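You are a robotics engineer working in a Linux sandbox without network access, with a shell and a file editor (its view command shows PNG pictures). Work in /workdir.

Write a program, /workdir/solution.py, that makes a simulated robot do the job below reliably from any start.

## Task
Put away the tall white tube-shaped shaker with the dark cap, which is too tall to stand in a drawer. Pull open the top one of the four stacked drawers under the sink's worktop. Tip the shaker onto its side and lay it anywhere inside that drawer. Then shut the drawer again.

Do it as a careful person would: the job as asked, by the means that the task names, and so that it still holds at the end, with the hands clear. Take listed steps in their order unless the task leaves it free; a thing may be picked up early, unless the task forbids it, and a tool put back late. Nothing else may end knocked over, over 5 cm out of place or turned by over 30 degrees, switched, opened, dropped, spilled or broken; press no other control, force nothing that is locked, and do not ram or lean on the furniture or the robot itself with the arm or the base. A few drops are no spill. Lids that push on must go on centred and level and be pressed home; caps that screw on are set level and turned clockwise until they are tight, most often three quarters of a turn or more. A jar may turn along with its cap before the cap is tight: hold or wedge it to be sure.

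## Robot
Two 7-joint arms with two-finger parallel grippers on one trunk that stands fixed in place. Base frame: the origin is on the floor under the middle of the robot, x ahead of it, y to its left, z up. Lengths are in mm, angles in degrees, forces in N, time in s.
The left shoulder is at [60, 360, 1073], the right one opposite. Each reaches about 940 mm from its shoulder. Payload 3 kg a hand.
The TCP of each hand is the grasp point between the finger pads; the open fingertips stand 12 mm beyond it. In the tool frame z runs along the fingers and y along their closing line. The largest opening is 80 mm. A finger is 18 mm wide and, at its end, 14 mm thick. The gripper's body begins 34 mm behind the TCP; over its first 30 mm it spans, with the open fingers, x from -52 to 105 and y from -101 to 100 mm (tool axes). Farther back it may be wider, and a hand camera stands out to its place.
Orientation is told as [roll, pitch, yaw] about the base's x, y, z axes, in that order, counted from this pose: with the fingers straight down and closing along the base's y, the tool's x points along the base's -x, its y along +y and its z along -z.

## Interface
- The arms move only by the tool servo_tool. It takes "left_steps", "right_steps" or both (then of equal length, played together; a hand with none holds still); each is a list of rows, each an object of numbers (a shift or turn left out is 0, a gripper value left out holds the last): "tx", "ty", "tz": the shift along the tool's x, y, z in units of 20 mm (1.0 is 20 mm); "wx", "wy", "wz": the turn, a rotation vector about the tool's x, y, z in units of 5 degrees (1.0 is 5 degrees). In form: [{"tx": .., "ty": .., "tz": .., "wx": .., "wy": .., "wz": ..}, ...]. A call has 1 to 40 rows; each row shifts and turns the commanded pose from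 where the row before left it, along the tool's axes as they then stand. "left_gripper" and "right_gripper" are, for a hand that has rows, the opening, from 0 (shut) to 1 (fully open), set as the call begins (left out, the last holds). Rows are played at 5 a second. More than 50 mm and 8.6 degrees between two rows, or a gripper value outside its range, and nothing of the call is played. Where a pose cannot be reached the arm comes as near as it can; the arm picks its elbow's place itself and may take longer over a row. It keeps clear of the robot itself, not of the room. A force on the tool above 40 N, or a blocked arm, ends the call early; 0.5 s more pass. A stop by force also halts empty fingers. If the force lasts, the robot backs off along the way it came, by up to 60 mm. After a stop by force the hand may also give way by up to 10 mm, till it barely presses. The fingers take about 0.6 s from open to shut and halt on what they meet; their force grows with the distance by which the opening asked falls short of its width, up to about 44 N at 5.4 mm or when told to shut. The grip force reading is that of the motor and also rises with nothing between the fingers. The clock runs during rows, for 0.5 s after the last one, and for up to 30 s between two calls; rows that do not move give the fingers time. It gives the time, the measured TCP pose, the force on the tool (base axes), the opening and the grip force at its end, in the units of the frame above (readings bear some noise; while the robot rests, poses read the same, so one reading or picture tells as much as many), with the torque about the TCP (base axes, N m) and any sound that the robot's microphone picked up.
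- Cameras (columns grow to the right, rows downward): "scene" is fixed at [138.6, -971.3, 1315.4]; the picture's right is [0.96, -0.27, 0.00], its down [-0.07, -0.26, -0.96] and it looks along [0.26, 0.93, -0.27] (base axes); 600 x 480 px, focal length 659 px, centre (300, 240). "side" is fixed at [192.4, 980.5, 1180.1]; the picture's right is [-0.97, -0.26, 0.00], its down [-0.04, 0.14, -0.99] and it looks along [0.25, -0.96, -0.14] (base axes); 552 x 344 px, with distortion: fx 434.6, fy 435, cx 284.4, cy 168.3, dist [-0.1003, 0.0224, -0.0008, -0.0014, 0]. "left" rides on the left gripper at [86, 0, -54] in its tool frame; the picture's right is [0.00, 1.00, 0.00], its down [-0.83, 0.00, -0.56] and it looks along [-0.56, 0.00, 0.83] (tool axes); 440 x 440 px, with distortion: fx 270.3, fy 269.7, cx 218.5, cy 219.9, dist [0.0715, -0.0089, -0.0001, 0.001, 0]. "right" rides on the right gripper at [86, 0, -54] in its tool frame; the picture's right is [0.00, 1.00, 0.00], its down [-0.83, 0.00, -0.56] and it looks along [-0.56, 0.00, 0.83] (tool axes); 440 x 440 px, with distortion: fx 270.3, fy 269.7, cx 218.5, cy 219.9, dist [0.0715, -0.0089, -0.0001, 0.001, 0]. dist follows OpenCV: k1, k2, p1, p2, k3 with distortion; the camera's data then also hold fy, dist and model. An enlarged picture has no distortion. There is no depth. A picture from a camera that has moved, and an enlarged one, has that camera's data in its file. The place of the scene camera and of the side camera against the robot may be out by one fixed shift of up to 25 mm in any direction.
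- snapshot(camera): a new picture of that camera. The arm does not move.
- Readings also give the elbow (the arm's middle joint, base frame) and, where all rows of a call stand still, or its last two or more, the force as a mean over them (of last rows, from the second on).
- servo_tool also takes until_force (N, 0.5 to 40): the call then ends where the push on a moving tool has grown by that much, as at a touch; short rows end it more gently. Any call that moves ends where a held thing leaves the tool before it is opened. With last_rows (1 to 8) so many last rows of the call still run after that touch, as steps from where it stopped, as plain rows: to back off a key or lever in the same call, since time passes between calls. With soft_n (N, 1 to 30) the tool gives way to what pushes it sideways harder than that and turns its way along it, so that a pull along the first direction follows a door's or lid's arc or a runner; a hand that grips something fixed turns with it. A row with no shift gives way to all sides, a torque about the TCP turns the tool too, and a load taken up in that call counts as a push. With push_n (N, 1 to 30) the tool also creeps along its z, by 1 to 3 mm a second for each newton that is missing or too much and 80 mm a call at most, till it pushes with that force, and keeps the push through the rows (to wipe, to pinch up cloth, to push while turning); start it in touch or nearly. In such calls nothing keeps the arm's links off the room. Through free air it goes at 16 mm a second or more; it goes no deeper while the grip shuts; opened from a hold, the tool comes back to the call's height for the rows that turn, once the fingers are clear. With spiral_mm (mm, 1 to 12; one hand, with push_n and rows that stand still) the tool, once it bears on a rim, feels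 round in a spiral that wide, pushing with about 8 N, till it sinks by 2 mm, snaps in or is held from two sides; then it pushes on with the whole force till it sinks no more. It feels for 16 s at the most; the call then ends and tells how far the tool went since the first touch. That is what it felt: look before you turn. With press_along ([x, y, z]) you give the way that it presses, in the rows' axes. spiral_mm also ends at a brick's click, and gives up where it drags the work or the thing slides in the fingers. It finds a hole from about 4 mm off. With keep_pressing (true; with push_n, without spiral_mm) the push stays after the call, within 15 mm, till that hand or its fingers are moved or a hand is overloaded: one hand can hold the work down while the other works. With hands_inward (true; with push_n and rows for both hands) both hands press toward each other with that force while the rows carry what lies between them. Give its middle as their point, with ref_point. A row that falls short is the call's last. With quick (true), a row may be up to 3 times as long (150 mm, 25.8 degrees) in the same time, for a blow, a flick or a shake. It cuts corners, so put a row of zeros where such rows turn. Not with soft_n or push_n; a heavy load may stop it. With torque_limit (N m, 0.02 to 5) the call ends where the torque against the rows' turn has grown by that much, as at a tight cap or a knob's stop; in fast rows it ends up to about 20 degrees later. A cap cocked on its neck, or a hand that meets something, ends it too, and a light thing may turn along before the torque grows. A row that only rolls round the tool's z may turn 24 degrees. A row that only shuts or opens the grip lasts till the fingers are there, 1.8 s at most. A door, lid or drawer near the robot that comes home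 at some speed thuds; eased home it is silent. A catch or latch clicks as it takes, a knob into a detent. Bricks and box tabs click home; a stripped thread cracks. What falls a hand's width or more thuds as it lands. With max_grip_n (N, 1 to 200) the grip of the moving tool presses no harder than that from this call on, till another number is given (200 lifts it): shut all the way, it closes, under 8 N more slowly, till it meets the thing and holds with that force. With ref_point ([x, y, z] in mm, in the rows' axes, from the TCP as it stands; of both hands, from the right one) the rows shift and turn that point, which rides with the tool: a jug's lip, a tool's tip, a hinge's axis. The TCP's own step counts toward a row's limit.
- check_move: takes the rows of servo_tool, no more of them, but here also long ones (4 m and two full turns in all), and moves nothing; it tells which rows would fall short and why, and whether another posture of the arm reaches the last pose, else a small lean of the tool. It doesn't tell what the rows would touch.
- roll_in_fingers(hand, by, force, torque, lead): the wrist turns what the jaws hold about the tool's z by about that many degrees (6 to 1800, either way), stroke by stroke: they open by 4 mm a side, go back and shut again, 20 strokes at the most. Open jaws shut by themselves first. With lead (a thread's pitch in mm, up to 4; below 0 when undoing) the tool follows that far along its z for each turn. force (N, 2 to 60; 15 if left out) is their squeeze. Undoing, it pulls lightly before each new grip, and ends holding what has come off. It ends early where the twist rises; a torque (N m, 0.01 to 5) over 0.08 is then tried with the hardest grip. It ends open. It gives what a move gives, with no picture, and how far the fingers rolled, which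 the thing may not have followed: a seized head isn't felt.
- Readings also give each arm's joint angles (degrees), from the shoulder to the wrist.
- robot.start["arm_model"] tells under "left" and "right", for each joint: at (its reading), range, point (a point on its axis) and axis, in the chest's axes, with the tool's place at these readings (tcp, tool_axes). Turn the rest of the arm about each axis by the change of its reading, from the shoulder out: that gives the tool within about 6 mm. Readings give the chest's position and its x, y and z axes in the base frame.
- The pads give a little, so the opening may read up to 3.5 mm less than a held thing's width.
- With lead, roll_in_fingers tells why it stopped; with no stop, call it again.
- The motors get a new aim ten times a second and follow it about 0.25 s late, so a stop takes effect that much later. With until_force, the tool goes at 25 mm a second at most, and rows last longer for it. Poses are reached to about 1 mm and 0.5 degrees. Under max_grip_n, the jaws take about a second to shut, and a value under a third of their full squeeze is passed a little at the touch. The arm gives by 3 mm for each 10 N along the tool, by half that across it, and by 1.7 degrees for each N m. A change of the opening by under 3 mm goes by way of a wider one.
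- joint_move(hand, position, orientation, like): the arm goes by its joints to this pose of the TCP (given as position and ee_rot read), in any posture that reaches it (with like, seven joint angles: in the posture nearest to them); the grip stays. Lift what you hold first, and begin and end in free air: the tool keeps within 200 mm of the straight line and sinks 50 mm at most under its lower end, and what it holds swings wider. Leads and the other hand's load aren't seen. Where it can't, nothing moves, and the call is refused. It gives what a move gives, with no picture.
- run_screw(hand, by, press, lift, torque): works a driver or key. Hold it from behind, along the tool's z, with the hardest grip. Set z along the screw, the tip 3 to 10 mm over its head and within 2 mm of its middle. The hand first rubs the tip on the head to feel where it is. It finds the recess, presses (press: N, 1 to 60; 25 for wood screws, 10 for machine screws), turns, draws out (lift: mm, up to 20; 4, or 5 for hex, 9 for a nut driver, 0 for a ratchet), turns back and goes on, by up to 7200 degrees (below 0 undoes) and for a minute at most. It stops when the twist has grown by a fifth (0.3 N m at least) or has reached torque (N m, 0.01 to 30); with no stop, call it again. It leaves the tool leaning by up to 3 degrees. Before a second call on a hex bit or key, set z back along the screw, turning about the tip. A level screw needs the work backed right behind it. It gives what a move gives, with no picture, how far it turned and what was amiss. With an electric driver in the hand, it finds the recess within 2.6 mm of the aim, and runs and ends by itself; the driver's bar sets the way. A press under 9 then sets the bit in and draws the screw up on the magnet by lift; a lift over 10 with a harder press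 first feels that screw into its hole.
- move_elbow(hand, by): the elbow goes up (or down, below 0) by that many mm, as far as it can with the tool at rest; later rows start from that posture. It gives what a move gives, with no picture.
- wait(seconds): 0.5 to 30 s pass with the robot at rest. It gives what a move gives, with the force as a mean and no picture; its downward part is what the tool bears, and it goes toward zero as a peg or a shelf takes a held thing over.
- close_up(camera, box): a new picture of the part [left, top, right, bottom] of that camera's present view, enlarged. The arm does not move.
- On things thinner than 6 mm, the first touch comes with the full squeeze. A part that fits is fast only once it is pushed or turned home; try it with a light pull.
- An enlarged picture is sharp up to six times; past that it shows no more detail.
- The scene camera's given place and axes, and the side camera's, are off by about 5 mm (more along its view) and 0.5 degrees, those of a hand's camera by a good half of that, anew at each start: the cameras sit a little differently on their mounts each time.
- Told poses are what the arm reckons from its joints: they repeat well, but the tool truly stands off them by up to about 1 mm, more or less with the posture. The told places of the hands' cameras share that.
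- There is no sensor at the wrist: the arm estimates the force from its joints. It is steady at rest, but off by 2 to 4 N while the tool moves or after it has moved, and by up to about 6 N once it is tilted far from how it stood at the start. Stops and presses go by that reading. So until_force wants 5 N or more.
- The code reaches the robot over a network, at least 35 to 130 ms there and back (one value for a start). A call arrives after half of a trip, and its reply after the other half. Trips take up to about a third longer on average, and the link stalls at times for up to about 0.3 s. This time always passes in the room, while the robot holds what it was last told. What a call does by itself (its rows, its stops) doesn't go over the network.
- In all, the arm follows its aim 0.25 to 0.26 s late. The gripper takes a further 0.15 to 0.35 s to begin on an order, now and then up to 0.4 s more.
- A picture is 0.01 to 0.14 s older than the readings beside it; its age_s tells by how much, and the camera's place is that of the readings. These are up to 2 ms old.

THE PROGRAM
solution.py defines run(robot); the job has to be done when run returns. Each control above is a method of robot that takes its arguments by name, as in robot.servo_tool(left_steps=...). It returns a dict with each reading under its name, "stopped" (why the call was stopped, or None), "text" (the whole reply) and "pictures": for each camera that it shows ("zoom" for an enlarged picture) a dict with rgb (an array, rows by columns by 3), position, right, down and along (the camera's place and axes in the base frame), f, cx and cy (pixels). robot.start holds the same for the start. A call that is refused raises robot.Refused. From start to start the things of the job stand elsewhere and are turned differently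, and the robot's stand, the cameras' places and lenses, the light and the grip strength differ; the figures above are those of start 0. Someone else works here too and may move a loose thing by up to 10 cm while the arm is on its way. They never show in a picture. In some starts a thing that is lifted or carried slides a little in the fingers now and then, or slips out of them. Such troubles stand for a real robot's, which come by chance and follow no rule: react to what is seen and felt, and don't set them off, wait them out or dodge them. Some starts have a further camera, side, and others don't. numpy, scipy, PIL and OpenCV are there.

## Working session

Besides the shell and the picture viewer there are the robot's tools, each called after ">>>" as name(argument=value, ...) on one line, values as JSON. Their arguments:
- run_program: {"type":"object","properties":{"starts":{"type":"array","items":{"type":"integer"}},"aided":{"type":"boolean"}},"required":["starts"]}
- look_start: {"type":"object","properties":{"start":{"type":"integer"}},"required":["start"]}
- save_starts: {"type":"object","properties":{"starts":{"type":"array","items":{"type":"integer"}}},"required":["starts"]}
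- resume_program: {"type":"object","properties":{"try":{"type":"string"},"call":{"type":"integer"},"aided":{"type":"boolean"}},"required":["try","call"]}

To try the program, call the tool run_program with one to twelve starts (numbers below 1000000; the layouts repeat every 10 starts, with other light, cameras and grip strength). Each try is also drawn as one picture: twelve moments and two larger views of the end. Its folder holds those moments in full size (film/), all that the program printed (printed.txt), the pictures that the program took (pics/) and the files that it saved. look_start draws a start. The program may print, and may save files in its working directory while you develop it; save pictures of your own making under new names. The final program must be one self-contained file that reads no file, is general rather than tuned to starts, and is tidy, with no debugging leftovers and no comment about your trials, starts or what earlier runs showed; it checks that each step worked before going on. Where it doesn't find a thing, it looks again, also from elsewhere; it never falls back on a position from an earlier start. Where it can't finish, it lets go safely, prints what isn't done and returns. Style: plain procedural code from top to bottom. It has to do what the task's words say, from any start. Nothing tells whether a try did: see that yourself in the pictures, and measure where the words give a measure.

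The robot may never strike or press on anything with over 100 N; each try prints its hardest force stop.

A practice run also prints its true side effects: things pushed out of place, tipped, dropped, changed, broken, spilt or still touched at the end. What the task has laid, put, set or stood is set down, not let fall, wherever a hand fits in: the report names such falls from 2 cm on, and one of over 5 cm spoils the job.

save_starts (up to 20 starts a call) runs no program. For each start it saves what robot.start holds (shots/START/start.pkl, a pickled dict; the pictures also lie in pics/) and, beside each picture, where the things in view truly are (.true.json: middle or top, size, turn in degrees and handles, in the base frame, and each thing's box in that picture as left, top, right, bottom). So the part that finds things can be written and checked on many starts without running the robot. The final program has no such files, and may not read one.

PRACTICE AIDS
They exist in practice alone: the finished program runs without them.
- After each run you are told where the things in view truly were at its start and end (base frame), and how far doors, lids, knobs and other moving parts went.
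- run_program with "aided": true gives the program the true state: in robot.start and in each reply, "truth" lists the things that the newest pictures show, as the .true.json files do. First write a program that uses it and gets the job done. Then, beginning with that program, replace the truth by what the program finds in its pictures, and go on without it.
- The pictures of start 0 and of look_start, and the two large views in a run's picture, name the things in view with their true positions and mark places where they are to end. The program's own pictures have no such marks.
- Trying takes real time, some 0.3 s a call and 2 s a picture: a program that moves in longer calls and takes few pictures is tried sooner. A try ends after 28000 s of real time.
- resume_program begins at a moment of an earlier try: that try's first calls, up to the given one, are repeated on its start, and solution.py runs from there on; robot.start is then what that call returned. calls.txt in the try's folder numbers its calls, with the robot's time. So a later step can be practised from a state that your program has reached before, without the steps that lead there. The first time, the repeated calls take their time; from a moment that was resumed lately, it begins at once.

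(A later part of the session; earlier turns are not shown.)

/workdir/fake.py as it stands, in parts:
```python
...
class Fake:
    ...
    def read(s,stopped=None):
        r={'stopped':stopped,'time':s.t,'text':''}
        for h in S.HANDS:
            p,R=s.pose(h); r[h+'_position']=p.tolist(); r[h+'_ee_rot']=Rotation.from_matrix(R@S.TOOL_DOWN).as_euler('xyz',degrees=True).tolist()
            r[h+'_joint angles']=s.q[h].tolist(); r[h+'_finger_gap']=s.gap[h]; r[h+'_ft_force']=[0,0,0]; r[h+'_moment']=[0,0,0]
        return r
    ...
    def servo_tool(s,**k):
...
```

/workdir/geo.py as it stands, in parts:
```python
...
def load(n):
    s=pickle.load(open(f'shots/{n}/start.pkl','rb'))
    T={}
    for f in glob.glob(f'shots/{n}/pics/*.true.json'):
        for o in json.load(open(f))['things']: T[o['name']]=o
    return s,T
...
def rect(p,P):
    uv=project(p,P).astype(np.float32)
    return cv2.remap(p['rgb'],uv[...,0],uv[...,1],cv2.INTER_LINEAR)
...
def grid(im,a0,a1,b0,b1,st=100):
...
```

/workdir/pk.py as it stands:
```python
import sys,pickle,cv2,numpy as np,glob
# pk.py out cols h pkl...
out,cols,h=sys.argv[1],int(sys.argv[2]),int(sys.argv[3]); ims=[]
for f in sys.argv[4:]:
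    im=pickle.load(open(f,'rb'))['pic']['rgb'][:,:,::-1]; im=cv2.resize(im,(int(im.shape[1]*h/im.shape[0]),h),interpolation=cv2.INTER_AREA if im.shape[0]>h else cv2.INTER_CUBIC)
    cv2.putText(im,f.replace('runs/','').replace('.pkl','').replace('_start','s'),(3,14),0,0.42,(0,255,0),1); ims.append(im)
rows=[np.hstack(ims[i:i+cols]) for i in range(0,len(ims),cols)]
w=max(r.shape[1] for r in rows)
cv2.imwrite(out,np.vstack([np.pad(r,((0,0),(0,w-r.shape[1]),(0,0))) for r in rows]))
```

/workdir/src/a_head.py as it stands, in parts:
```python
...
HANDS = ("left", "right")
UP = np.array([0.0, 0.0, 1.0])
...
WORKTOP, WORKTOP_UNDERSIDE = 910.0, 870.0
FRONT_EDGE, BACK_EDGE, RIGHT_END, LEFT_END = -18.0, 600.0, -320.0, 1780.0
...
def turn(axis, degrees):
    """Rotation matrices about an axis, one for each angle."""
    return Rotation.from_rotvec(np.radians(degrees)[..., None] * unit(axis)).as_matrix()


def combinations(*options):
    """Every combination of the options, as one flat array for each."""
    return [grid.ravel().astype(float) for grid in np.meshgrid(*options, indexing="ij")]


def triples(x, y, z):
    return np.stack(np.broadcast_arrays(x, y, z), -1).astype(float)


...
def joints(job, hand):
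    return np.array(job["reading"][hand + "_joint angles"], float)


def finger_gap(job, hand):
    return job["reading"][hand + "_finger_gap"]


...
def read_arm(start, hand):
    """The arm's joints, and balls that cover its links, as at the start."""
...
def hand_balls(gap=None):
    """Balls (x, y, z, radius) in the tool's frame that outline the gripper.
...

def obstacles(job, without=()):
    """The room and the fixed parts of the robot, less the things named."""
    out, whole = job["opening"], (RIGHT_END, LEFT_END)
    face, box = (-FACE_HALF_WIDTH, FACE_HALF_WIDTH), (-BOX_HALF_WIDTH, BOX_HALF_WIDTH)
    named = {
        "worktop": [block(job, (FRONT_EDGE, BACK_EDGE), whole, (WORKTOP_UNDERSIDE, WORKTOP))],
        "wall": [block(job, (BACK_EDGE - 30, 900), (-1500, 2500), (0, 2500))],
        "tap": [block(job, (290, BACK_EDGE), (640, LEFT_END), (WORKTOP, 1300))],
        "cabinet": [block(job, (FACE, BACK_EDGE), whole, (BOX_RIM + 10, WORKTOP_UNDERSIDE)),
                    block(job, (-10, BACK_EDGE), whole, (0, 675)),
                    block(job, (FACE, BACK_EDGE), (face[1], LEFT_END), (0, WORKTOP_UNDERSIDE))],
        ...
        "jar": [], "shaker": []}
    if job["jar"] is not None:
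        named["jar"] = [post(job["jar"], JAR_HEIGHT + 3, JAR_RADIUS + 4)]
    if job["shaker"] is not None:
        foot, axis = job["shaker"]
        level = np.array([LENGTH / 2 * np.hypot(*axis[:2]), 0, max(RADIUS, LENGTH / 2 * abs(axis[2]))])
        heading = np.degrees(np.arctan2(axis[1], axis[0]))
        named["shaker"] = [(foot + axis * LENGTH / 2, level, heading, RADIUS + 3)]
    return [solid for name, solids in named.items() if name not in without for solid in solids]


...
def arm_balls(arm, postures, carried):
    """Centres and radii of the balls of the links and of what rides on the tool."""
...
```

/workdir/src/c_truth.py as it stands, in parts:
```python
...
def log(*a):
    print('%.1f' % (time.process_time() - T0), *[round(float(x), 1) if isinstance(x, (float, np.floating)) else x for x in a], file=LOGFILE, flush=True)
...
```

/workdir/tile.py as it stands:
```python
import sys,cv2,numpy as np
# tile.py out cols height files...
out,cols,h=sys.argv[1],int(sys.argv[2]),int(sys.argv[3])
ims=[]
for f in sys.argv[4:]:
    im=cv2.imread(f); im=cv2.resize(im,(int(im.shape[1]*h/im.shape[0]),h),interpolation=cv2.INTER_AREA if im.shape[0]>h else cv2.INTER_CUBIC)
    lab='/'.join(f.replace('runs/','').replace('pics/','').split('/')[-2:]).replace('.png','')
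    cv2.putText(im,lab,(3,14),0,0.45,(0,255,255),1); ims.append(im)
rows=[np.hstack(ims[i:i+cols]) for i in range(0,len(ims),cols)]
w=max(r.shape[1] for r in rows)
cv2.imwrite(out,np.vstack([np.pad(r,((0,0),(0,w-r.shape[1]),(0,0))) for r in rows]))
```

View /workdir/runs/007_start13/film.png

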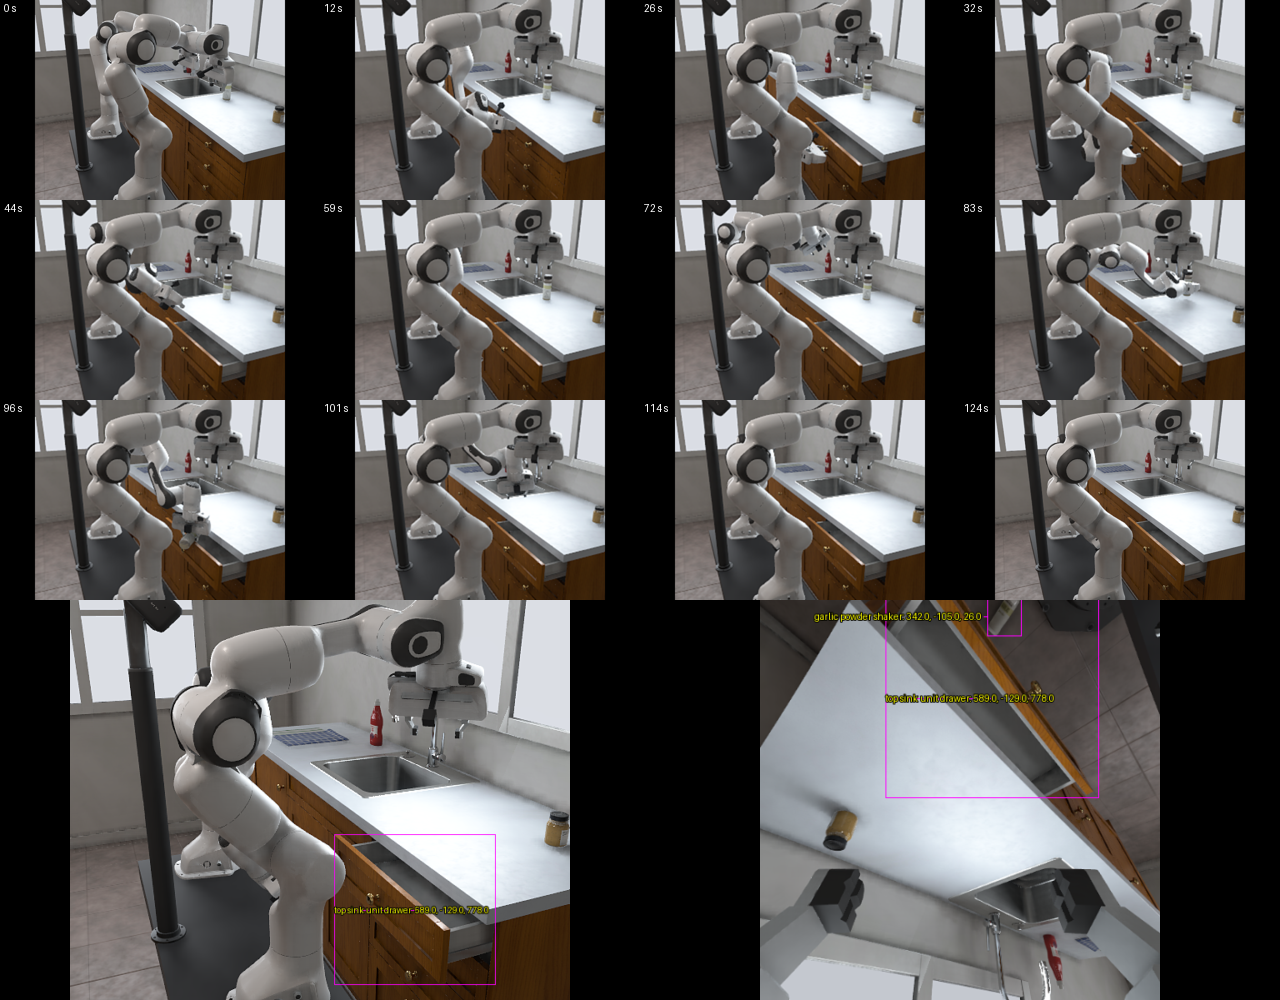

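```bash
cd /workdir && python3 pk.py v/a.png 4 440 runs/007_start13/0[3456]*.pkl && python3 tile.py v/b.png 3 480 runs/007_start13/film/0[3-5]*.png; python3 - <<'EOF'
import pickle,glob
for f in sorted(glob.glob('/workdir/runs/007_start13/*.pkl')):
    d=pickle.load(open(f,'rb')); print(f[-20:], d['reading']['time'], [ (o['now'] if 'now' in o else None, o['centre']) for o in d['seen'] if o['name']=='top sink unit drawer'])
EOF
grep leg runs/007_start13/log.txt | sed -n 8,26p | cut -c1-170
```

```text
3/01_survey_left.pkl 7.5 [(0.0, [725.0, -129.0, 778.0])]
/02_survey_right.pkl 7.5 [(0.0, [725.0, -129.0, 778.0])]
t13/03_knob_left.pkl 14.6 [(0.0, [725.0, -129.0, 778.0])]
t13/04_knob_left.pkl 46.0 [(149.3, [576.0, -129.0, 778.0])]
3/05_survey_left.pkl 68.5 [(149.2, [576.0, -129.0, 778.0])]
/06_survey_right.pkl 68.5 [(149.2, [576.0, -129.0, 778.0])]
t13/07_near_left.pkl 75.2 [(149.2, [576.0, -129.0, 778.0])]
t13/08_near_left.pkl 77.6 [(149.2, [576.0, -129.0, 778.0])]
t13/09_near_left.pkl 79.2 [(149.2, [576.0, -129.0, 778.0])]
rt13/10_log_left.pkl 91.6 [(149.2, [576.0, -129.0, 778.0])]
t13/11_log_right.pkl 91.6 [(149.2, [576.0, -129.0, 778.0])]
rt13/12_log_left.pkl 95.6 [(149.2, [576.0, -129.0, 778.0])]
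t13/13_log_right.pkl 95.6 [(149.2, [576.0, -129.0, 778.0])]
rt13/14_log_left.pkl 99.3 [(136.9, [588.0, -129.0, 778.0])]
t13/15_log_right.pkl 99.3 [(136.9, [588.0, -129.0, 778.0])]
3/16_survey_left.pkl 105.0 [(136.7, [589.0, -129.0, 778.0])]
/17_survey_right.pkl 105.0 [(136.7, [589.0, -129.0, 778.0])]
t13/18_knob_left.pkl 111.9 [(136.7, [589.0, -129.0, 778.0])]
1.1 leg left [ 52.2  21.8  22.7 122.6 -78.8  77.1 -28.1] [ 1.3  0.1 -1.4 -0.2  0.4 -0.  -0.1] 12.3 None
1.1 leg left [ 52.4  33.   19.1 119.3 -96.5  79.  -26. ] [ 0.7 -0.1 -0.7 -0.2  0.7 -0.4 -0.2] 13.4 None
1.1 leg left [  52.6   44.2   15.5  115.9 -114.1   80.8  -23.8] [ 1.  -0.3 -1.   0.   0.5 -0.7  0.1] 14.6 None
1.7 leg left [ 68.6  29.9  20.1 135.5 -81.2  97.4 -24.7] [-0.4 -0.2  0.4  0.2 -0.3 -0.1 -0.1] 34.2 None
1.7 leg left [ 73.2  16.7  18.7 149.1 -61.8 103.2 -30. ] [-1.5  0.1  1.6  0.1 -0.3  0.4  0.1] 35.5 None
1.7 leg left [ 70.8  -3.6   9.  138.6 -47.3  99.3 -31.3] [-7.2 -0.3  7.1  0.1  0.3 -0.5 -0.5] 36.8 None
1.7 leg left [ 68.3 -23.9  -0.8 128.  -32.8  95.4 -32.7] [-4.1 -0.3  3.2  0.2  1.2 -1.  -1.2] 38.1 None
1.7 leg left [ 58.1 -54.3 -29.  125.3 -21.   97.7 -23.8] [-3.   1.3  1.1  0.2  1.7 -1.1 -2. ] 40.4 None
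2.1 leg left [ 61.8 -20.1  -5.4 135.2 -51.1  63.6 -35.9] [-2.   0.3  1.9 -0.2  0.7 -0.4 -0.1] 42.5 None
2.1 leg left [ 66.4  -5.5   5.7 135.7 -67.8  47.9 -45.6] [-0.6 -0.1  0.5  0.1 -0.1 -0.2  0.1] 44.4 None
2.1 leg left [ 67.3  22.8   1.8 128.4 -74.9  39.1 -46. ] [-1.4 -0.1  1.5  0.1 -0.9  0.5  0.3] 46.0 None
2.5 leg left [ 68.9 -13.4  16.3 153.8 -73.   58.5 -29.5] [-1.6 -0.4  1.5  0.1  0.2 -0.6  0. ] 64.4 None
2.5 leg left [ 63.3 -36.   -6.4 144.3 -68.3  67.1 -36.7] [-3.   0.3  2.2 -0.1  1.4 -1.3 -0.8] 65.8 None
2.5 leg left [ 64.3 -55.1 -13.5 144.4 -59.   77.6 -38.1] [-3.3  0.3  1.6  0.4  1.7 -2.4 -1.4] 67.1 None
2.5 leg left [ 65.4 -74.2 -20.5 144.4 -49.7  88.1 -39.6] [-27.4   7.2   8.8   2.5  17.9 -16.2 -16. ] 68.5 None
3.3 leg left [ 39.6 -32.8 -13.2 131.7 -55.8  69.7 -50. ] [-2.4  0.3  1.6  0.1  0.9 -0.9 -0.4] 71.8 None
3.3 leg left [ 41.1   1.5 -14.8 116.4 -79.8  67.6 -44.5] [-3.3 -0.1  3.4  0.1 -0.2  0.1  0.1] 73.5 None
3.3 leg left [  42.7   35.7  -16.3  101.2 -103.8   65.4  -38.9] [-0.3 -0.   0.4  0.  -0.3  0.5  0.2] 75.2 None
5.2 leg left [ 26.5  34.1  -3.1  88.2 -81.6  55.3 -40.5] [ 0.2  0.1 -0.1 -0.  -0.   0.2  0.2] 86.2 None
```

View /workdir/v/a.png

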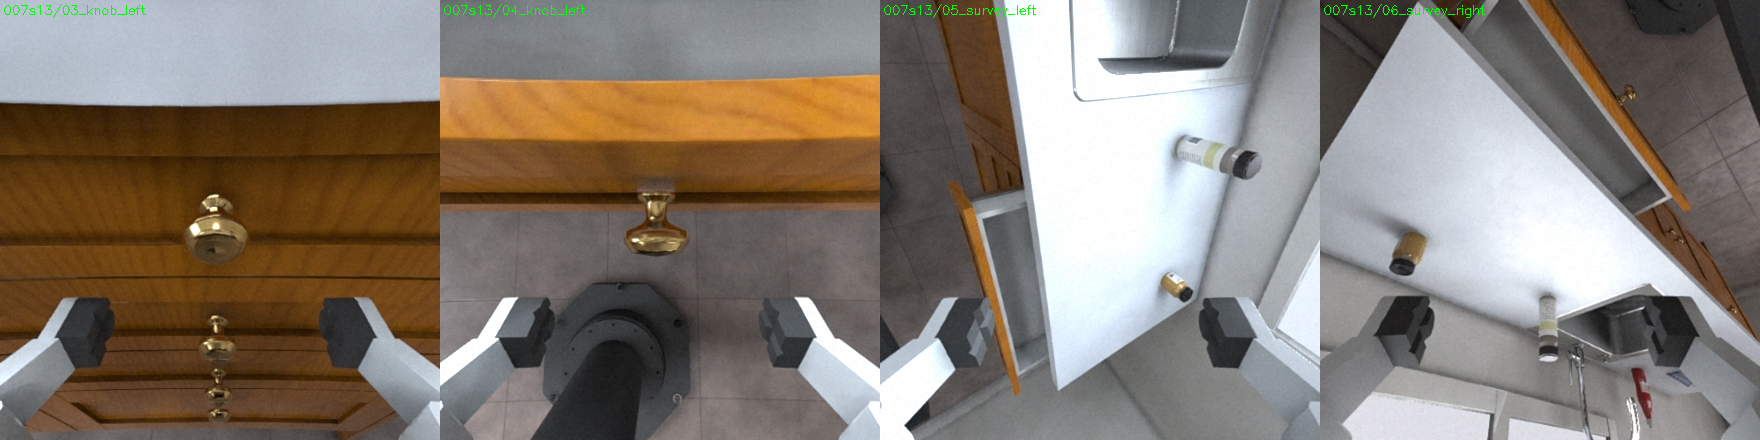

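View /workdir/v/b.png

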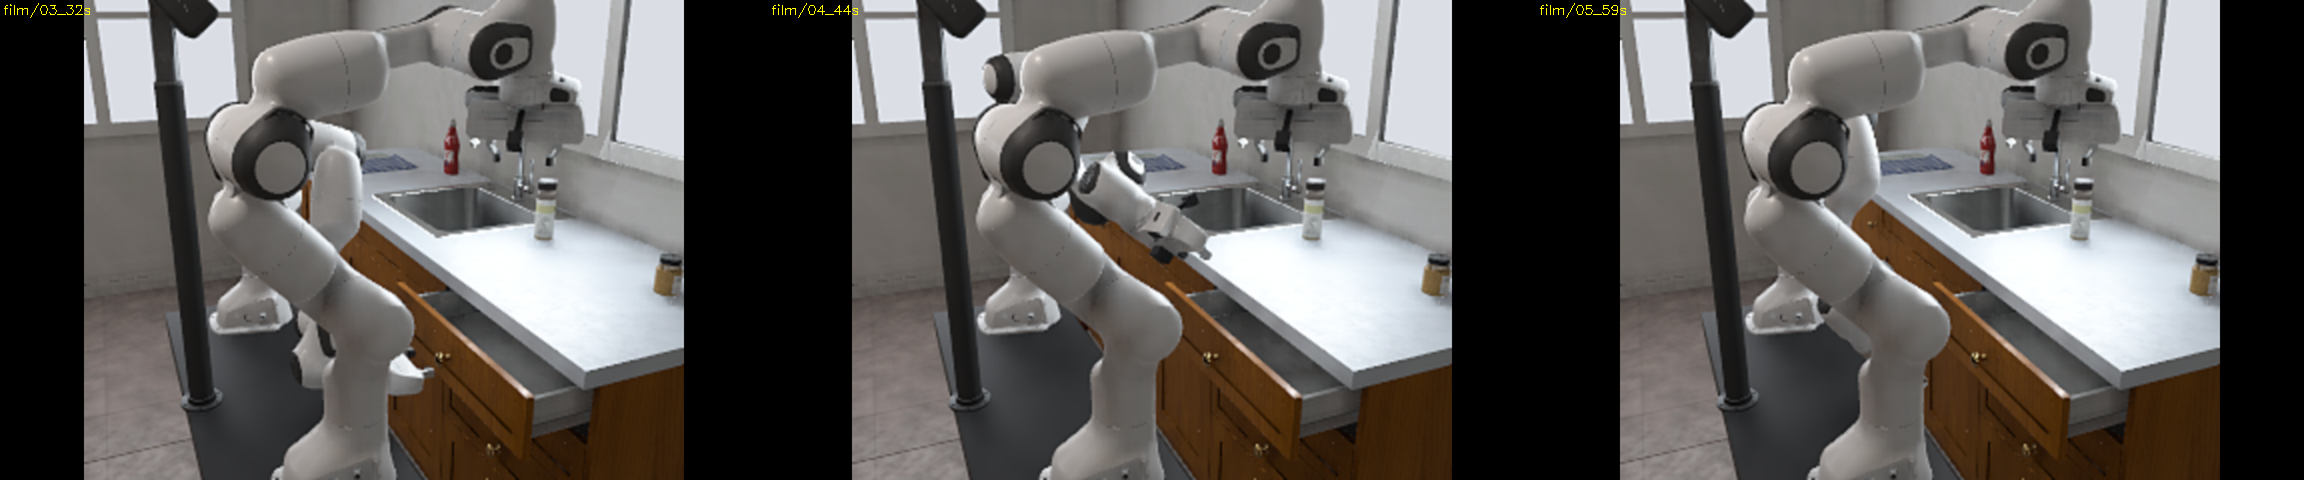

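```bash
cd /workdir && sed -n 28,40p runs/006_start3/calls.txt; sed -n 8,21p runs/007_start13/calls.txt; cat > solution.py <<'EOF'
def run(robot):
    print(robot.start["text"][:900])
    for k in range(2):
        r = robot.servo_tool(left_steps=[{"tz":0.0}]*7, left_gripper=0.0, soft_n=6)
        print(r["stopped"], r["time"], r["left_finger_gap"], r["left_gripper_force"], r["left_position"], r["left_ft_force"])
EOF
```

```text
28 45.3 s snapshot
29 47.7 s servo_tool
30 48.7 s servo_tool
31 50.8 s servo_tool
32 53.2 s servo_tool
33 56.4 s servo_tool
34 59.0 s servo_tool
35 60.4 s servo_tool
36 62.9 s servo_tool
37 65.0 s joint_move
38 66.3 s joint_move
39 67.7 s joint_move
40 69.1 s joint_move
8 9.4 s joint_move
9 10.7 s joint_move
10 12.3 s joint_move
11 13.4 s joint_move
12 14.6 s joint_move
13 14.6 s snapshot
14 17.0 s servo_tool
15 18.1 s servo_tool
16 20.1 s servo_tool
17 22.4 s servo_tool
18 25.6 s servo_tool
19 28.8 s servo_tool
20 30.1 s servo_tool
21 32.5 s servo_tool
```

>>> resume_program(try="007_start13", call=34)

```text
start 13: the program ran to its end; ended at 56 s after 2 calls; force stops 1, the hardest at 40 N; side effects: sink u3 drawer4 is still touched; picture: runs/008_start13/film.png
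truly, at the start (base frame, mm): top sink unit drawer middle [725.0, -129.0, 778.0], slid to 0.0 (shut 0.0, open 475.0); garlic powder shaker middle [856.0, 213.0, 994.0], turned 70.0 degrees; garlic shaker flip lid middle [857.0, 213.0, 1084.0], turned to -0.0 degrees (shut 0.0, open 135.0); garlic shaker cap middle [856.0, 213.0, 1071.0], turned 70.0 degrees
truly, at the end (base frame, mm): top sink unit drawer middle [576.0, -129.0, 778.0], slid to 149.2 (shut 0.0, open 475.0); garlic powder shaker middle [856.0, 213.0, 994.0], turned 70.0 degrees; second sink unit drawer middle [725.0, -129.0, 634.0], slid to 0.0 (shut 0.0, open 475.0)
truly, parts that move: top sink unit drawer slides from 0 (shut) to 475 (open) mm: 0 at the start, 0 to 149.3 on the way, 149.2 at the end; garlic shaker flip lid turns from 0 (shut) to 135 (open) degrees: -0 at the start, -0 to -0 on the way, -0 at the end; second sink unit drawer slides from 0 (shut) to 475 (open) mm: 0 at the start, 0 to 0 on the way, 0 at the end; third sink unit drawer slides from 0 (shut) to 475 (open) mm: 0 at the start, 0 to 0 on the way, 0 at the end
time: 53.1
left_position: [347.0, -128.6, 796.1]
left_ee_rot: [-0.2, 40.2, 179.9]
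left_ft_force: [1.5, 0.1, -1.2]
left_moment: [-0.37, -0.08, -0.26]
left_finger_gap: 34.2
left_gripper_force: 43.8
left_joint angles: [63.9, 30.4, 0.8, 123.4, -81.4, 36.6, -42.7]
left_elbow: [160.0, 151.8, 1304.0]
right_position: [394.4, -329.7, 1294.8]
right_ee_rot: [0.0, -11.8, 47.4]
right_ft_force: [-0.8, 0.6, 0.0]
right_moment: [0.11, -0.1, 0.1]
right_finger_gap: 80.0
right_gripper_force: 0.0
right_joint angles: [10.6, -43.2, -6.4, 126.7, 3.5, 87.6, -41.7]
right_elbow: [-92.1, -398.0, 1359.2]
left joints allow a turn about the tool's z of: [160.0, -160.0]
chest position: [0.0, -0.1, 1073.1]
chest axes: [[1.0, 0.0, 0.0], [0.0, 1.0, 0.0], [0.0, 0.0, 1.0]]
stops so far: 1, the hardest at 40 N
stopped in row 1 (left hand): the force on the tool passed its limit at 40 N (the readings are from after the stop);
stopped in row 3 (left hand): the held thing left the tool; the commanded pose is now the measured one 54.2 34.2 44.3 [347.0, -128.6, 796.1] [0.7, -0.8, -0.5]
None 56.1 34.2 44.2 [347.0, -128.6, 796.0] [2.4, -2.7, -0.8]
```

```bash
cd /workdir && cat > solution.py <<'EOF'
import numpy as np
def show(tag,r): print(tag,(r["stopped"] or "")[:70], r["time"], r["left_finger_gap"], r["left_gripper_force"], r["left_position"], r["left_ft_force"], [o.get("now") for o in r.get("truth",[]) if o["name"]=="top sink unit drawer"])
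def run(robot):
    c,s=np.cos(np.radians(40.2)),np.sin(np.radians(40.2))
    for k in range(3):
        r = robot.servo_tool(left_steps=[{"tz":-0.5*s,"tx":-0.5*c}]*2, soft_n=8)
        show("pull",r); robot.snapshot(camera="left")
EOF
```

```text
(no output)
```

>>> resume_program(try="007_start13", call=34, aided=true)

```text
start 13: the program ran to its end; ended at 57 s after 6 calls; force stops 1, the hardest at 40 N; side effects: none; picture: runs/009_start13/film.png
truly, at the start (base frame, mm): top sink unit drawer middle [725.0, -129.0, 778.0], slid to 0.0 (shut 0.0, open 475.0); garlic powder shaker middle [856.0, 213.0, 994.0], turned 70.0 degrees; garlic shaker flip lid middle [857.0, 213.0, 1084.0], turned to -0.0 degrees (shut 0.0, open 135.0); garlic shaker cap middle [856.0, 213.0, 1071.0], turned 70.0 degrees
truly, at the end (base frame, mm): top sink unit drawer middle [575.0, -129.0, 778.0], slid to 150.1 (shut 0.0, open 475.0); garlic powder shaker middle [856.0, 213.0, 994.0], turned 70.0 degrees
truly, parts that move: top sink unit drawer slides from 0 (shut) to 475 (open) mm: 0 at the start, 0 to 150.1 on the way, 150.1 at the end; garlic shaker flip lid turns from 0 (shut) to 135 (open) degrees: -0 at the start, -0 to -0 on the way, -0 at the end; second sink unit drawer slides from 0 (shut) to 475 (open) mm: 0 at the start, 0 to 0 on the way, 0 at the end
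pull  54.6 34.4 2.2 [326.7, -128.6, 796.3] [0.3, -2.8, -1.6] [149.3]
pull  55.6 34.0 0.1 [308.2, -128.5, 796.9] [1.2, -1.0, -1.1] [150.1]
pull  56.6 34.0 0.0 [287.5, -128.1, 797.0] [2.8, -1.7, -2.0] [150.1]
```

```bash
cd /workdir && cat > t4.py <<'EOF'
import pickle,glob,numpy as np,cv2
from geo import *
ms=set()
for n in range(20):
    s,T=load(n)
    for c,p in s['pictures'].items(): ms.add((c,p.get('model'),p['rgb'].shape,tuple(sorted(p)) ))
print({m[:2] for m in ms}, {m[3] for m in ms}, {m[2] for m in ms})
def unit(v): return v/np.linalg.norm(v)
def prof(files,name,base,r,H):
    front=[];flat=[]
    for f in files:
        d=pickle.load(open(f,'rb')); p=d['pic']
        if name not in [o['name'] for o in d['seen']]: continue
        c=np.array(d['truth'][name]['centre']); c[2]=910
        fr=unit((p['position']-c)*[1,1,0]); sd=np.cross([0,0,1],fr)
        h=np.arange(H+20,-20,-.25)[:,None,None]; a=np.radians(np.arange(-80,80,1.))[None,:,None]
        front.append(rect(p,c+h*[0,0,1]+r*(np.cos(a)*fr+np.sin(a)*sd)))
        y=np.arange(-45,45,.25)[None,:,None]
        flat.append(rect(p,c+h*[0,0,1]+y*sd))
    m=lambda L:np.median(np.array(L),0).astype(np.uint8)
    return np.hstack([grid(m(front),-80,80,H+20,-20,10)[:,:],grid(m(flat),-45,45,H+20,-20,10)])
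fs=[sorted(glob.glob(r+'/*near*.pkl'))[0] for r in glob.glob('runs/00[567]_*')]
A=prof(fs,'garlic powder shaker',0,27,180)
B=prof(glob.glob('runs/00[567]_*/0[12]_survey_right*.pkl'),'mustard jar',0,30,180)
# knob edge-on
K=[]
for r in ('006_start3/04','007_start13/04','006_start3/18'):
    d=pickle.load(open(glob.glob('runs/'+r+'*')[0],'rb')); k=np.array(d['truth']['top sink unit drawer']['handles'][0]); print(k, d['pic']['position']-k)
    u=np.arange(40,-25,-.125)[:,None,None]; v=np.arange(-30,30,.125)[None,:,None]
    K.append(grid(rect(d['pic'],k+u*[1,0,0]+v*[0,1,0]),-30,30,40,-25,5))
K=np.vstack(K[:2])[:880]
cv2.imwrite('v/a.png',np.hstack([A,B,K])[:,:,::-1])
EOF
python3 t4.py
```

```text
{('right', 'radial'), ('side', 'radial'), ('left', 'radial'), ('scene', None)} {('age_s', 'along', 'cx', 'cy', 'down', 'f', 'position', 'rgb', 'right'), ('age_s', 'along', 'cx', 'cy', 'dist', 'down', 'f', 'fy', 'model', 'position', 'rgb', 'right')} {(344, 552, 3), (480, 600, 3), (440, 440, 3)}
numpy/_core/fromnumeric.py:3860: RuntimeWarning: Mean of empty slice.
  return _methods._mean(a, axis=axis, dtype=dtype,
numpy/_core/_methods.py:144: RuntimeWarning: invalid value encountered in scalar divide
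  ret = ret.dtype.type(ret / rcount)
/workdir/t4.py:20: RuntimeWarning: invalid value encountered in cast
  m=lambda L:np.median(np.array(L),0).astype(np.uint8)
Traceback (most recent call last):
  File "/workdir/t4.py", line 24, in <module>
    B=prof(glob.glob('runs/00[567]_*/0[12]_survey_right*.pkl'),'mustard jar',0,30,180)
  File "/workdir/t4.py", line 21, in prof
    return np.hstack([grid(m(front),-80,80,H+20,-20,10)[:,:],grid(m(flat),-45,45,H+20,-20,10)])
                      ~~~~^^^^^^^^^^^^^^^^^^^^^^^^^^^^^
  File "/workdir/geo.py", line 33, in grid
    h,w=im.shape[:2]; im=im.copy()
    ^^^
ValueError: not enough values to unpack (expected 2, got 0)
```

View /workdir/v/a.png

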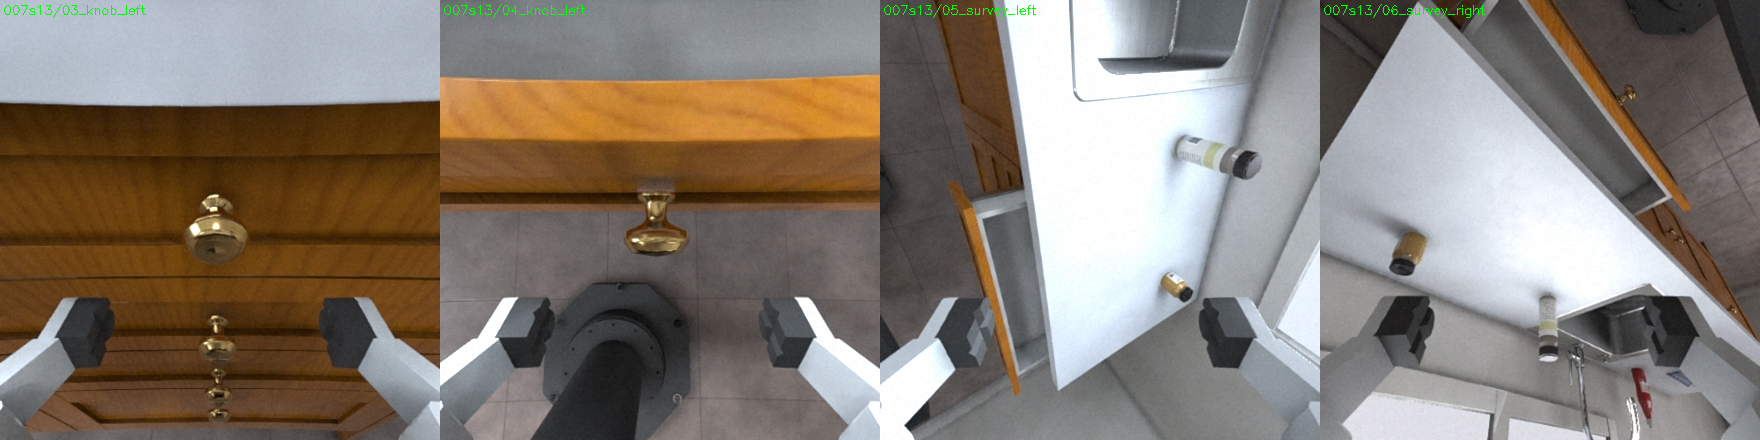

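```bash
cd /workdir && sed -i "s/if name not in \[o\['name'\] for o in d\['seen'\]\]: continue/if name not in d['truth']: continue/" t4.py && python3 t4.py && python3 - <<'EOF'
import pickle,glob
for r in sorted(glob.glob('/workdir/runs/00[567]_*')):
    d=pickle.load(open(sorted(glob.glob(r+'/*.pkl'))[-1],'rb')); print(r[-11:], d['truth'].get('mustard jar',{}).get('centre'), d['truth'].get('lid',{}).get('centre'), end=' | ')
EOF
```

```text
{('scene', None), ('left', 'radial'), ('side', 'radial'), ('right', 'radial')} {('age_s', 'along', 'cx', 'cy', 'dist', 'down', 'f', 'fy', 'model', 'position', 'rgb', 'right'), ('age_s', 'along', 'cx', 'cy', 'down', 'f', 'position', 'rgb', 'right')} {(344, 552, 3), (480, 600, 3), (440, 440, 3)}
[ 346. -129.  796.] [ -4.    0.2 139.6]
[ 345. -129.  796.] [-4.900e+00 -1.000e-01  1.397e+02]
[ 195. -129.  796.] [ -3.2   0.5 139.8]
/005_start0 [800.0, -43.0, 953.0] [800.0, -43.0, 993.0] | /006_start1 [919.0, -280.0, 953.0] [919.0, -280.0, 993.0] | /006_start2 [952.0, 532.0, 953.0] [952.0, 532.0, 993.0] | /006_start3 [888.0, -230.0, 953.0] [888.0, -230.0, 993.0] | /006_start4 [909.0, -280.0, 953.0] [909.0, -280.0, 993.0] | /006_start5 [977.0, 508.0, 953.0] [977.0, 508.0, 993.0] | /006_start6 [1240.0, -230.0, 953.0] [1240.0, -230.0, 993.0] | /006_start7 [750.0, -86.0, 953.0] [750.0, -86.0, 993.0] | /006_start8 [715.0, -205.0, 953.0] [715.0, -205.0, 993.0] | /006_start9 [900.0, -193.0, 953.0] [900.0, -193.0, 993.0] | 007_start10 [800.0, -43.0, 953.0] [800.0, -43.0, 993.0] | 007_start11 [919.0, -280.0, 953.0] [919.0, -280.0, 993.0] | 007_start12 [952.0, 532.0, 953.0] [952.0, 532.0, 993.0] | 007_start13 [888.0, -230.0, 953.0] [888.0, -230.0, 993.0] | 007_start14 [909.0, -280.0, 953.0] [909.0, -280.0, 993.0] | 007_start15 [977.0, 508.0, 953.0]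 [977.0, 508.0, 993.0] | 007_start16 [1240.0, -230.0, 953.0] [1240.0, -230.0, 993.0] | 007_start17 [750.0, -86.0, 953.0] [750.0, -86.0, 993.0] | 007_start18 [715.0, -205.0, 953.0] [715.0, -205.0, 993.0] | 007_start19 [900.0, -193.0, 953.0] [900.0, -193.0, 993.0] | 
```

View /workdir/v/a.png

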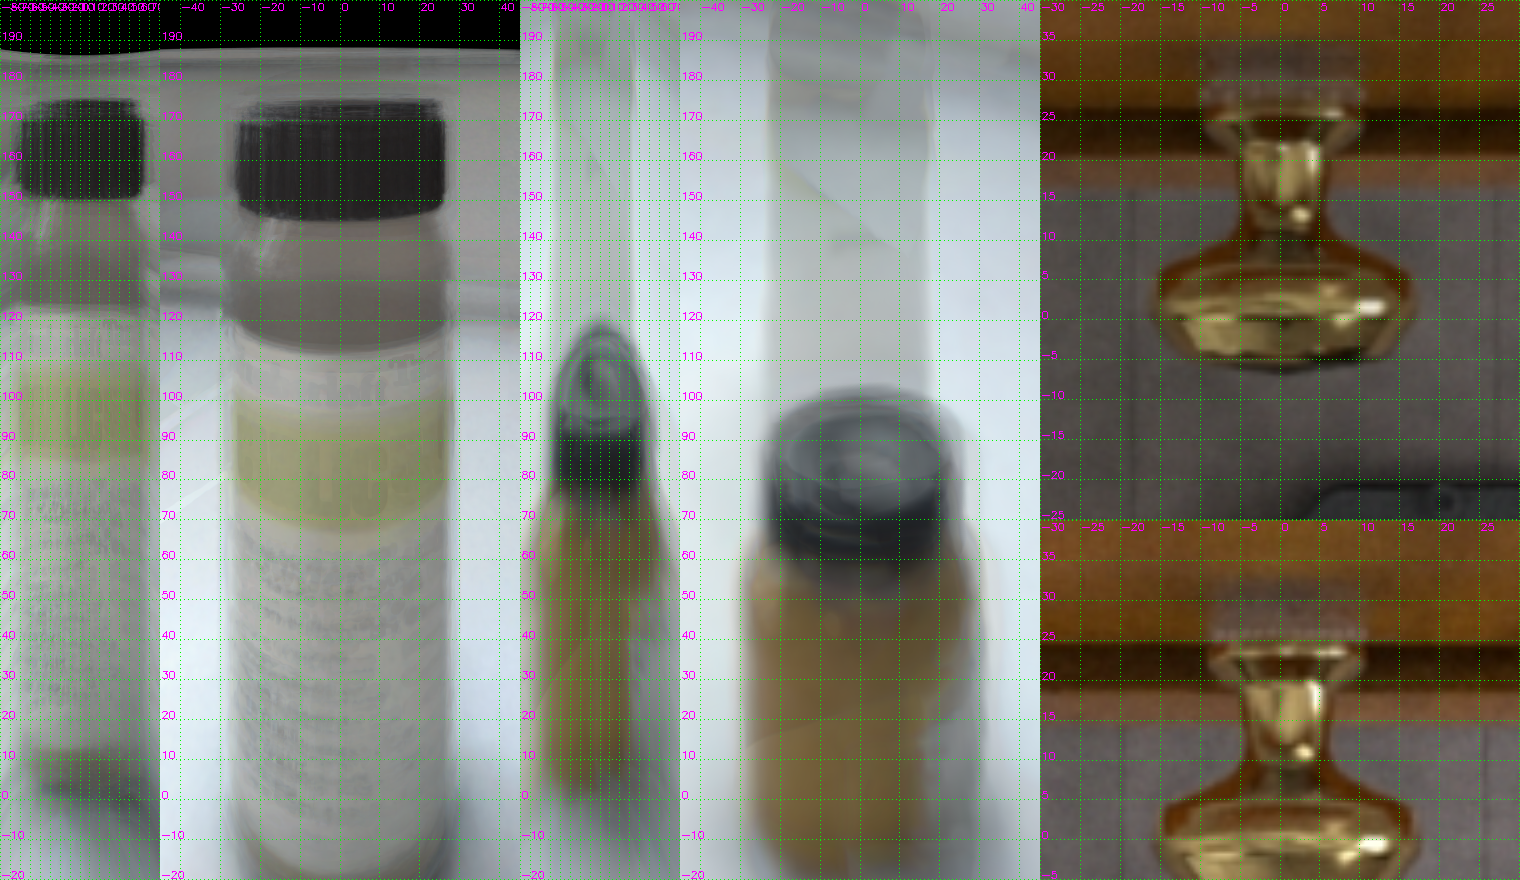

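```bash
cd /workdir && cat > src/c_see.py <<'EOF'


# ---------------------------------------------------------------- pictures

def robot_balls(job):
    """Centres and radii of balls that cover both arms as they now stand."""
    parts = [arm_balls(job["arms"][hand], joints(job, hand)[None], hand_balls(finger_gap(job, hand)))
             for hand in HANDS]
    return np.vstack([centres[0] for centres, _ in parts]), np.hstack([radii for _, radii in parts])


def free_depth(job, eye, rays):
    """How far rays of sight get before the robot, the worktop or the drawer's face stops them."""
    centres, radii = robot_balls(job)
    offsets = (centres - eye).astype(np.float32)
    along = rays @ offsets.T
    squares = (offsets ** 2).sum(1)
    hit = (squares - along ** 2 < (radii + 3) ** 2) & (along > 0) & (squares > (radii + 8) ** 2)
    depth = np.where(hit, along - radii, 1e5).min(-1)
    if job["origin"] is not None:
        solids = named_solids(job)
        for middle, half, heading, _ in solids["worktop"] + solids["drawer"]:
            axes = turn(UP, heading)
            ends = ((middle - eye) @ axes + np.array([-half, half])[:, None, None]) / (rays @ axes + 1e-9)
            entry, leaving = ends.min(0).max(-1), ends.max(0).min(-1)
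            depth = np.where((0 < entry) & (entry + 40 < leaving), np.minimum(depth, entry + 40), depth)
    return depth


def make_view(job, picture):
    """A picture made ready for measuring: free of distortion and split into telling colours."""
    lens = np.array([[picture["f"], 0, picture["cx"]],
                     [0, picture.get("fy", picture["f"]), picture["cy"]], [0, 0, 1]])
    framed = np.dstack([picture["rgb"], np.ones(picture["rgb"].shape[:2])]).astype(np.float32)
    framed = cv2.undistort(framed, lens, np.array(picture.get("dist", np.zeros(5)), float))
    red, green, blue, inside = np.moveaxis(cv2.GaussianBlur(framed, (0, 0), 0.7), -1, 0)
    light = (red + green + blue) / 3 + 12
    colours = {"blue": np.log(blue + 40) / 0.3, "dark": -np.log(light + 20) / 0.3,
               "yellow": (green - blue) / light / 0.1, "orange": (red - blue) / light / 0.35,
               "brass": (np.minimum(2 * green - red, red) - 0.7 * blue) / light / 0.15}
    eye = np.array(picture["position"], float)
    matrix = lens @ np.array([picture["right"], picture["down"], picture["along"]])
    rows, columns = np.mgrid[1.5:light.shape[0]:4, 1.5:light.shape[1]:4]
    rays = unit(triples(columns, rows, 1) @ np.linalg.inv(matrix).T).astype(np.float32)
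    depth = cv2.resize(free_depth(job, eye, rays), light.shape[::-1], interpolation=cv2.INTER_NEAREST)
    depth = cv2.erode(np.where(inside > 0.99, depth, 0).astype(np.float32), np.ones((3, 3)))
    return {"eye": eye, "matrix": matrix, "focal": picture["f"], "depth": depth, **colours}


def look(job, camera):
    return make_view(job, job["robot"].snapshot(camera=camera)["pictures"][camera])


def sample(image, pixels):
    return cv2.remap(image, np.ascontiguousarray(pixels, np.float32), None, cv2.INTER_LINEAR)


def contrast(view, lines, colour, reach):
    """How well each line (a row of points) has more of a colour to its left than to its right.

    The colour is read about that reach away from the line. The result runs from
    -1 to 1, and a part that the camera cannot see counts as 0.
    """
    offsets = (lines - view["eye"]).astype(np.float32)
    projected = offsets @ view["matrix"].T.astype(np.float32)
    ahead = np.maximum(projected[..., 2:], 1)
    pixels = np.where(ahead > 1, projected[..., :2] / ahead, -1e4)
    middle, course = (pixels[:, 1:] + pixels[:, :-1]) / 2, np.diff(pixels, axis=1)
    aside = unit(course[..., ::-1] * [1, -1]) * np.maximum(reach * view["focal"] / ahead[:, 1:], 1.2)
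    distance = np.linalg.norm(offsets[:, 1:] + offsets[:, :-1], axis=-1) / 2
    seen = (sample(view["depth"], middle + aside) > distance) & (sample(view["depth"], middle - aside) > distance)
    return (np.tanh(sample(view[colour], middle + aside) - sample(view[colour], middle - aside)) * seen).mean(1)


def best_fit(score, guesses, steps, reach):
    """Improve on the best few guesses in ever smaller steps; gives the values and their score.

    score(rows of values, reach) rates guesses, and forgives errors as large as the reach.
    """
    marks = np.hstack([score(guesses[first:first + 8000], reach) for first in range(0, len(guesses), 8000)])
    moves = np.column_stack(combinations(*[np.linspace(-1, 1, 7 if len(steps) < 4 else 5)] * len(steps))) * steps
    results = []
    for _ in range(3):
        values = guesses[marks.argmax()]
        marks[(np.abs(guesses - values) <= 3 * np.array(steps)).all(1)] = -np.inf
        for scale in (1, 0.6, 0.4, 0.25, 0.15, 0.08):
            values = values + scale * moves[score(values + scale * moves, scale * reach).argmax()]
        results.append((values, score(values[None], reach / 3)[0]))
    return max(results, key=lambda result: result[1])


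def outline(eye, foot, axis, low, high, radius):
    """Lines round the part of a cylinder between two heights, as seen from the eye.

    Gives the near half of its lower rim, its right side, the near half of its
    upper rim, its left side, and the rim that bounds its upper end.
    """
    foot, axis = np.broadcast_arrays(foot, axis)
    foot, axis = foot[:, None], axis[:, None]
    height = ((eye - foot) * axis).sum(-1, keepdims=True)
    front = eye - foot - height * axis
    limit = np.arccos(radius / np.maximum(np.linalg.norm(front, axis=-1, keepdims=True), radius + 0.5))
    front = unit(front)
    right, share = np.cross(axis, front), np.linspace(-1, 1, 7)[:, None]
    end = np.where(height > high, np.pi + (np.pi - limit) * share, -limit * share)
    rise = (low + high + (high - low) * share[::2]) / 2
    return [foot + along * axis + radius * (np.cos(angle) * front + np.sin(angle) * right)
            for along, angle in ((low, 0.85 * limit * share), (rise, limit), (high, -0.85 * limit * share),
                                 (rise[::-1], -limit), (high, end))]


def zone_score(view, foot, axis, zone, reach):
    """How well a coloured zone of a cylinder shows where it should."""
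    colour, weights, *sizes = zone
    lines = outline(view["eye"], foot, axis, *sizes)
    return sum(weight * contrast(view, line, colour, reach) for weight, line in zip(weights, lines) if weight)


def thing_score(views, foot, axis, zones, reach):
    """How well a thing with two coloured zones shows in the views; 1 is perfect in one view."""
    total = 0
    for view in views:
        marks = [zone_score(view, foot, axis, zone, reach) for zone in zones]
        total = total + (np.min(marks, 0) + np.mean(marks, 0)) / 2
    return total


SHAKER_ZONES = (("yellow", (0.3, 0.2, 0.3, 0.2, 0), 85, 109, 27), ("dark", (0.3, 0.25, 0, 0.25, 0.2), 150, 173, 26))
JAR_ZONES = (("orange", (0.25, 0.25, 0.25, 0.25, 0), 2, 70, 30), ("dark", (0.3, 0.25, 0, 0.25, 0.2), 77, 90, 26))
KNOB_ZONE = ("brass", (0.3, 0.1, 0, 0.1, 0.5), -3, 3, 16.5)


# -------------------------------------------------------------- perception

def unit_score(views, values, reach):
    """How well the worktop's front and right edges show, for rows of (x, y, heading)."""
    axes, origin = turn(UP, values[:, 2]), values[:, None, :] * [1, 1, 0]
    front = triples(FRONT_EDGE, np.linspace(680, RIGHT_END, 21), WORKTOP) @ axes.swapaxes(1, 2) + origin
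    end = triples(np.linspace(FRONT_EDGE, 480, 11), RIGHT_END, WORKTOP) @ axes.swapaxes(1, 2) + origin
    total = 0
    for view in views:
        for edge, direction in ((front, axes[:, :, 0]), (end, axes[:, :, 1])):
            outside = ((view["eye"] - edge[:, 0]) * direction).sum(1) < 0
            lower = edge - outside[:, None, None] * (WORKTOP - WORKTOP_UNDERSIDE) * UP
            total = total + contrast(view, lower, "blue", reach)
            total = total - outside * contrast(view, lower, "orange", reach)
    return total
EOF
python3 - <<'EOF'
s=open('/workdir/src/a_head.py').read()
s=s.replace('''def obstacles(job, without=()):
    """The room and the fixed parts of the robot, less the things named."""
''','''def named_solids(job):
    """The room and the fixed parts of the robot."""
''')
s=s.replace('''    return [solid for name, solids in named.items() if name not in without for solid in solids]
''','''    return named


def obstacles(job, without=()):
    return [solid for name, solids in named_solids(job).items() if name not in without for solid in solids]
''')
open('/workdir/src/a_head.py','w').write(s)
EOF
cat > off.py <<'EOF'
import types,pickle,glob,numpy as np,cv2,time,warnings,sys
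np.set_printoptions(precision=1,suppress=True,linewidth=200)
S=types.ModuleType('S'); exec(compile(''.join(open('/workdir/src/'+f).read() for f in ('a_head.py','b_plan.py','c_see.py')),'S','exec'),S.__dict__)
S.log=lambda *a:None
def true_unit(T):
    d=T['top sink unit drawer']; a=np.array(d['axis']); o=np.array(d['handles'][0])-a*d.get('now',0)
    return np.array([o[0],o[1],np.degrees(np.arctan2(-a[1],-a[0]))])
def lp(f):
    d=pickle.load(open(f,'rb')); job=dict(d['job']); job['reading']=d['reading']; return d,job
def draw(pic,view,lines,k=2):
    K=np.array([[pic['f'],0,pic['cx']],[0,pic.get('fy',pic['f']),pic['cy']],[0,0,1]])
    im=cv2.undistort(pic['rgb'],K,np.array(pic.get('dist',np.zeros(5)),float))[:,:,::-1].copy()
    im[view['depth']<250]=im[view['depth']<250]//2+np.array([60,0,0],np.uint8)
    im=cv2.resize(im,None,fx=k,fy=k,interpolation=cv2.INTER_CUBIC)
    for l in lines:
        p=(l.reshape(-1,3)-view['eye'])@view['matrix'].T
        if (p[:,2]>1).all(): cv2.polylines(im,[(((p[:,:2]/p[:,2:])+.5)*k*16-8).astype(np.int32)],False,(0,0,255),1,cv2.LINE_AA,4)
    return im
EOF
cat > t5.py <<'EOF'
from off import *
import geo
for n in range(20):
    s,T=geo.load(n); t=time.time()
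    job={'reading':s,'arms':{h:S.read_arm(s,h) for h in S.HANDS},'origin':None}
    views=[S.make_view(job,p) for p in s['pictures'].values()]
    h,u,v=S.combinations(range(-70,71,5),range(300,1151,40),range(-700,701,50))
    xy=np.einsum('nij,nj->ni',S.turn(S.UP,h)[:,:2,:2],np.c_[u,v])
    val,sc=S.best_fit(lambda x,r:S.unit_score(views,x,r),np.c_[xy,h],(35,35,4),35)
    print(n,val-true_unit(T),'%.2f'%sc,[round(float(S.unit_score([w],val[None],12)[0]),2) for w in views],'%.1fs'%(time.time()-t))
EOF
python3 t5.py
```

```text
0 [-1.  -4.   0.1] 6.89 [1.96, 1.55, 1.39, 1.98] 0.8s
1 [-0.2  0.7 -0.2] 8.15 [2.97, 1.84, 1.09, 2.25] 0.8s
2 [-5.5 -6.2  0.6] 5.58 [2.0, 0.2, 1.84, 1.63] 0.8s
3 [-2.4  0.5  0.3] 5.27 [2.35, 1.58, 0.0, 1.41] 0.7s
4 [ 4.9 -4.7 -0. ] 7.03 [0.7, 1.43, 0.98, 3.95] 0.7s
5 [-46.5  36.9  -0.6] 6.08 [2.23, 0.4, 1.27, 2.2] 0.7s
6 [-0.2  1.3 -0.3] 6.54 [0.68, 1.97, 1.6, 2.31] 0.8s
7 [10.2  1.3 -0.3] 7.90 [2.9, 1.83, 0.99, 2.17] 0.9s
8 [-15.1 -20.8   0.1] 5.91 [2.24, 0.49, 1.2, 2.01] 0.8s
9 [ 4.2 -5.4 -0.3] 7.50 [2.16, 1.55, 1.2, 2.6] 0.9s
10 [12.5  2.1 -0.6] 7.52 [2.58, 1.54, 0.75, 2.7] 0.9s
11 [ 3.2 -0.7 -0.3] 8.60 [3.18, 1.75, 1.39, 2.28] 0.8s
12 [-3.2 -2.7  0.3] 5.72 [1.75, 0.5, 1.88, 1.61] 0.9s
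13 [-3.3  7.3  0.3] 7.34 [2.98, 1.54, 0.67, 2.15] 0.8s
14 [ 3.  -2.8 -0.7] 6.50 [2.96, 1.21, 0.76, 1.59] 0.9s
15 [10.1 -7.   0.7] 7.43 [2.19, 0.67, 2.12, 2.46] 0.8s
16 [-0.6  1.  -0.3] 7.43 [1.79, 2.26, 1.29, 2.07] 0.8s
17 [-10.6  -4.9   0.5] 6.86 [2.76, 1.41, 0.02, 2.67] 0.7s
18 [-10.5  -5.4  -0.3] 5.51 [2.52, 0.0, 1.19, 1.79] 0.8s
19 [-5.1 -3.8 -0.4] 6.64 [2.33, 1.84, 1.28, 1.22] 0.9s
```

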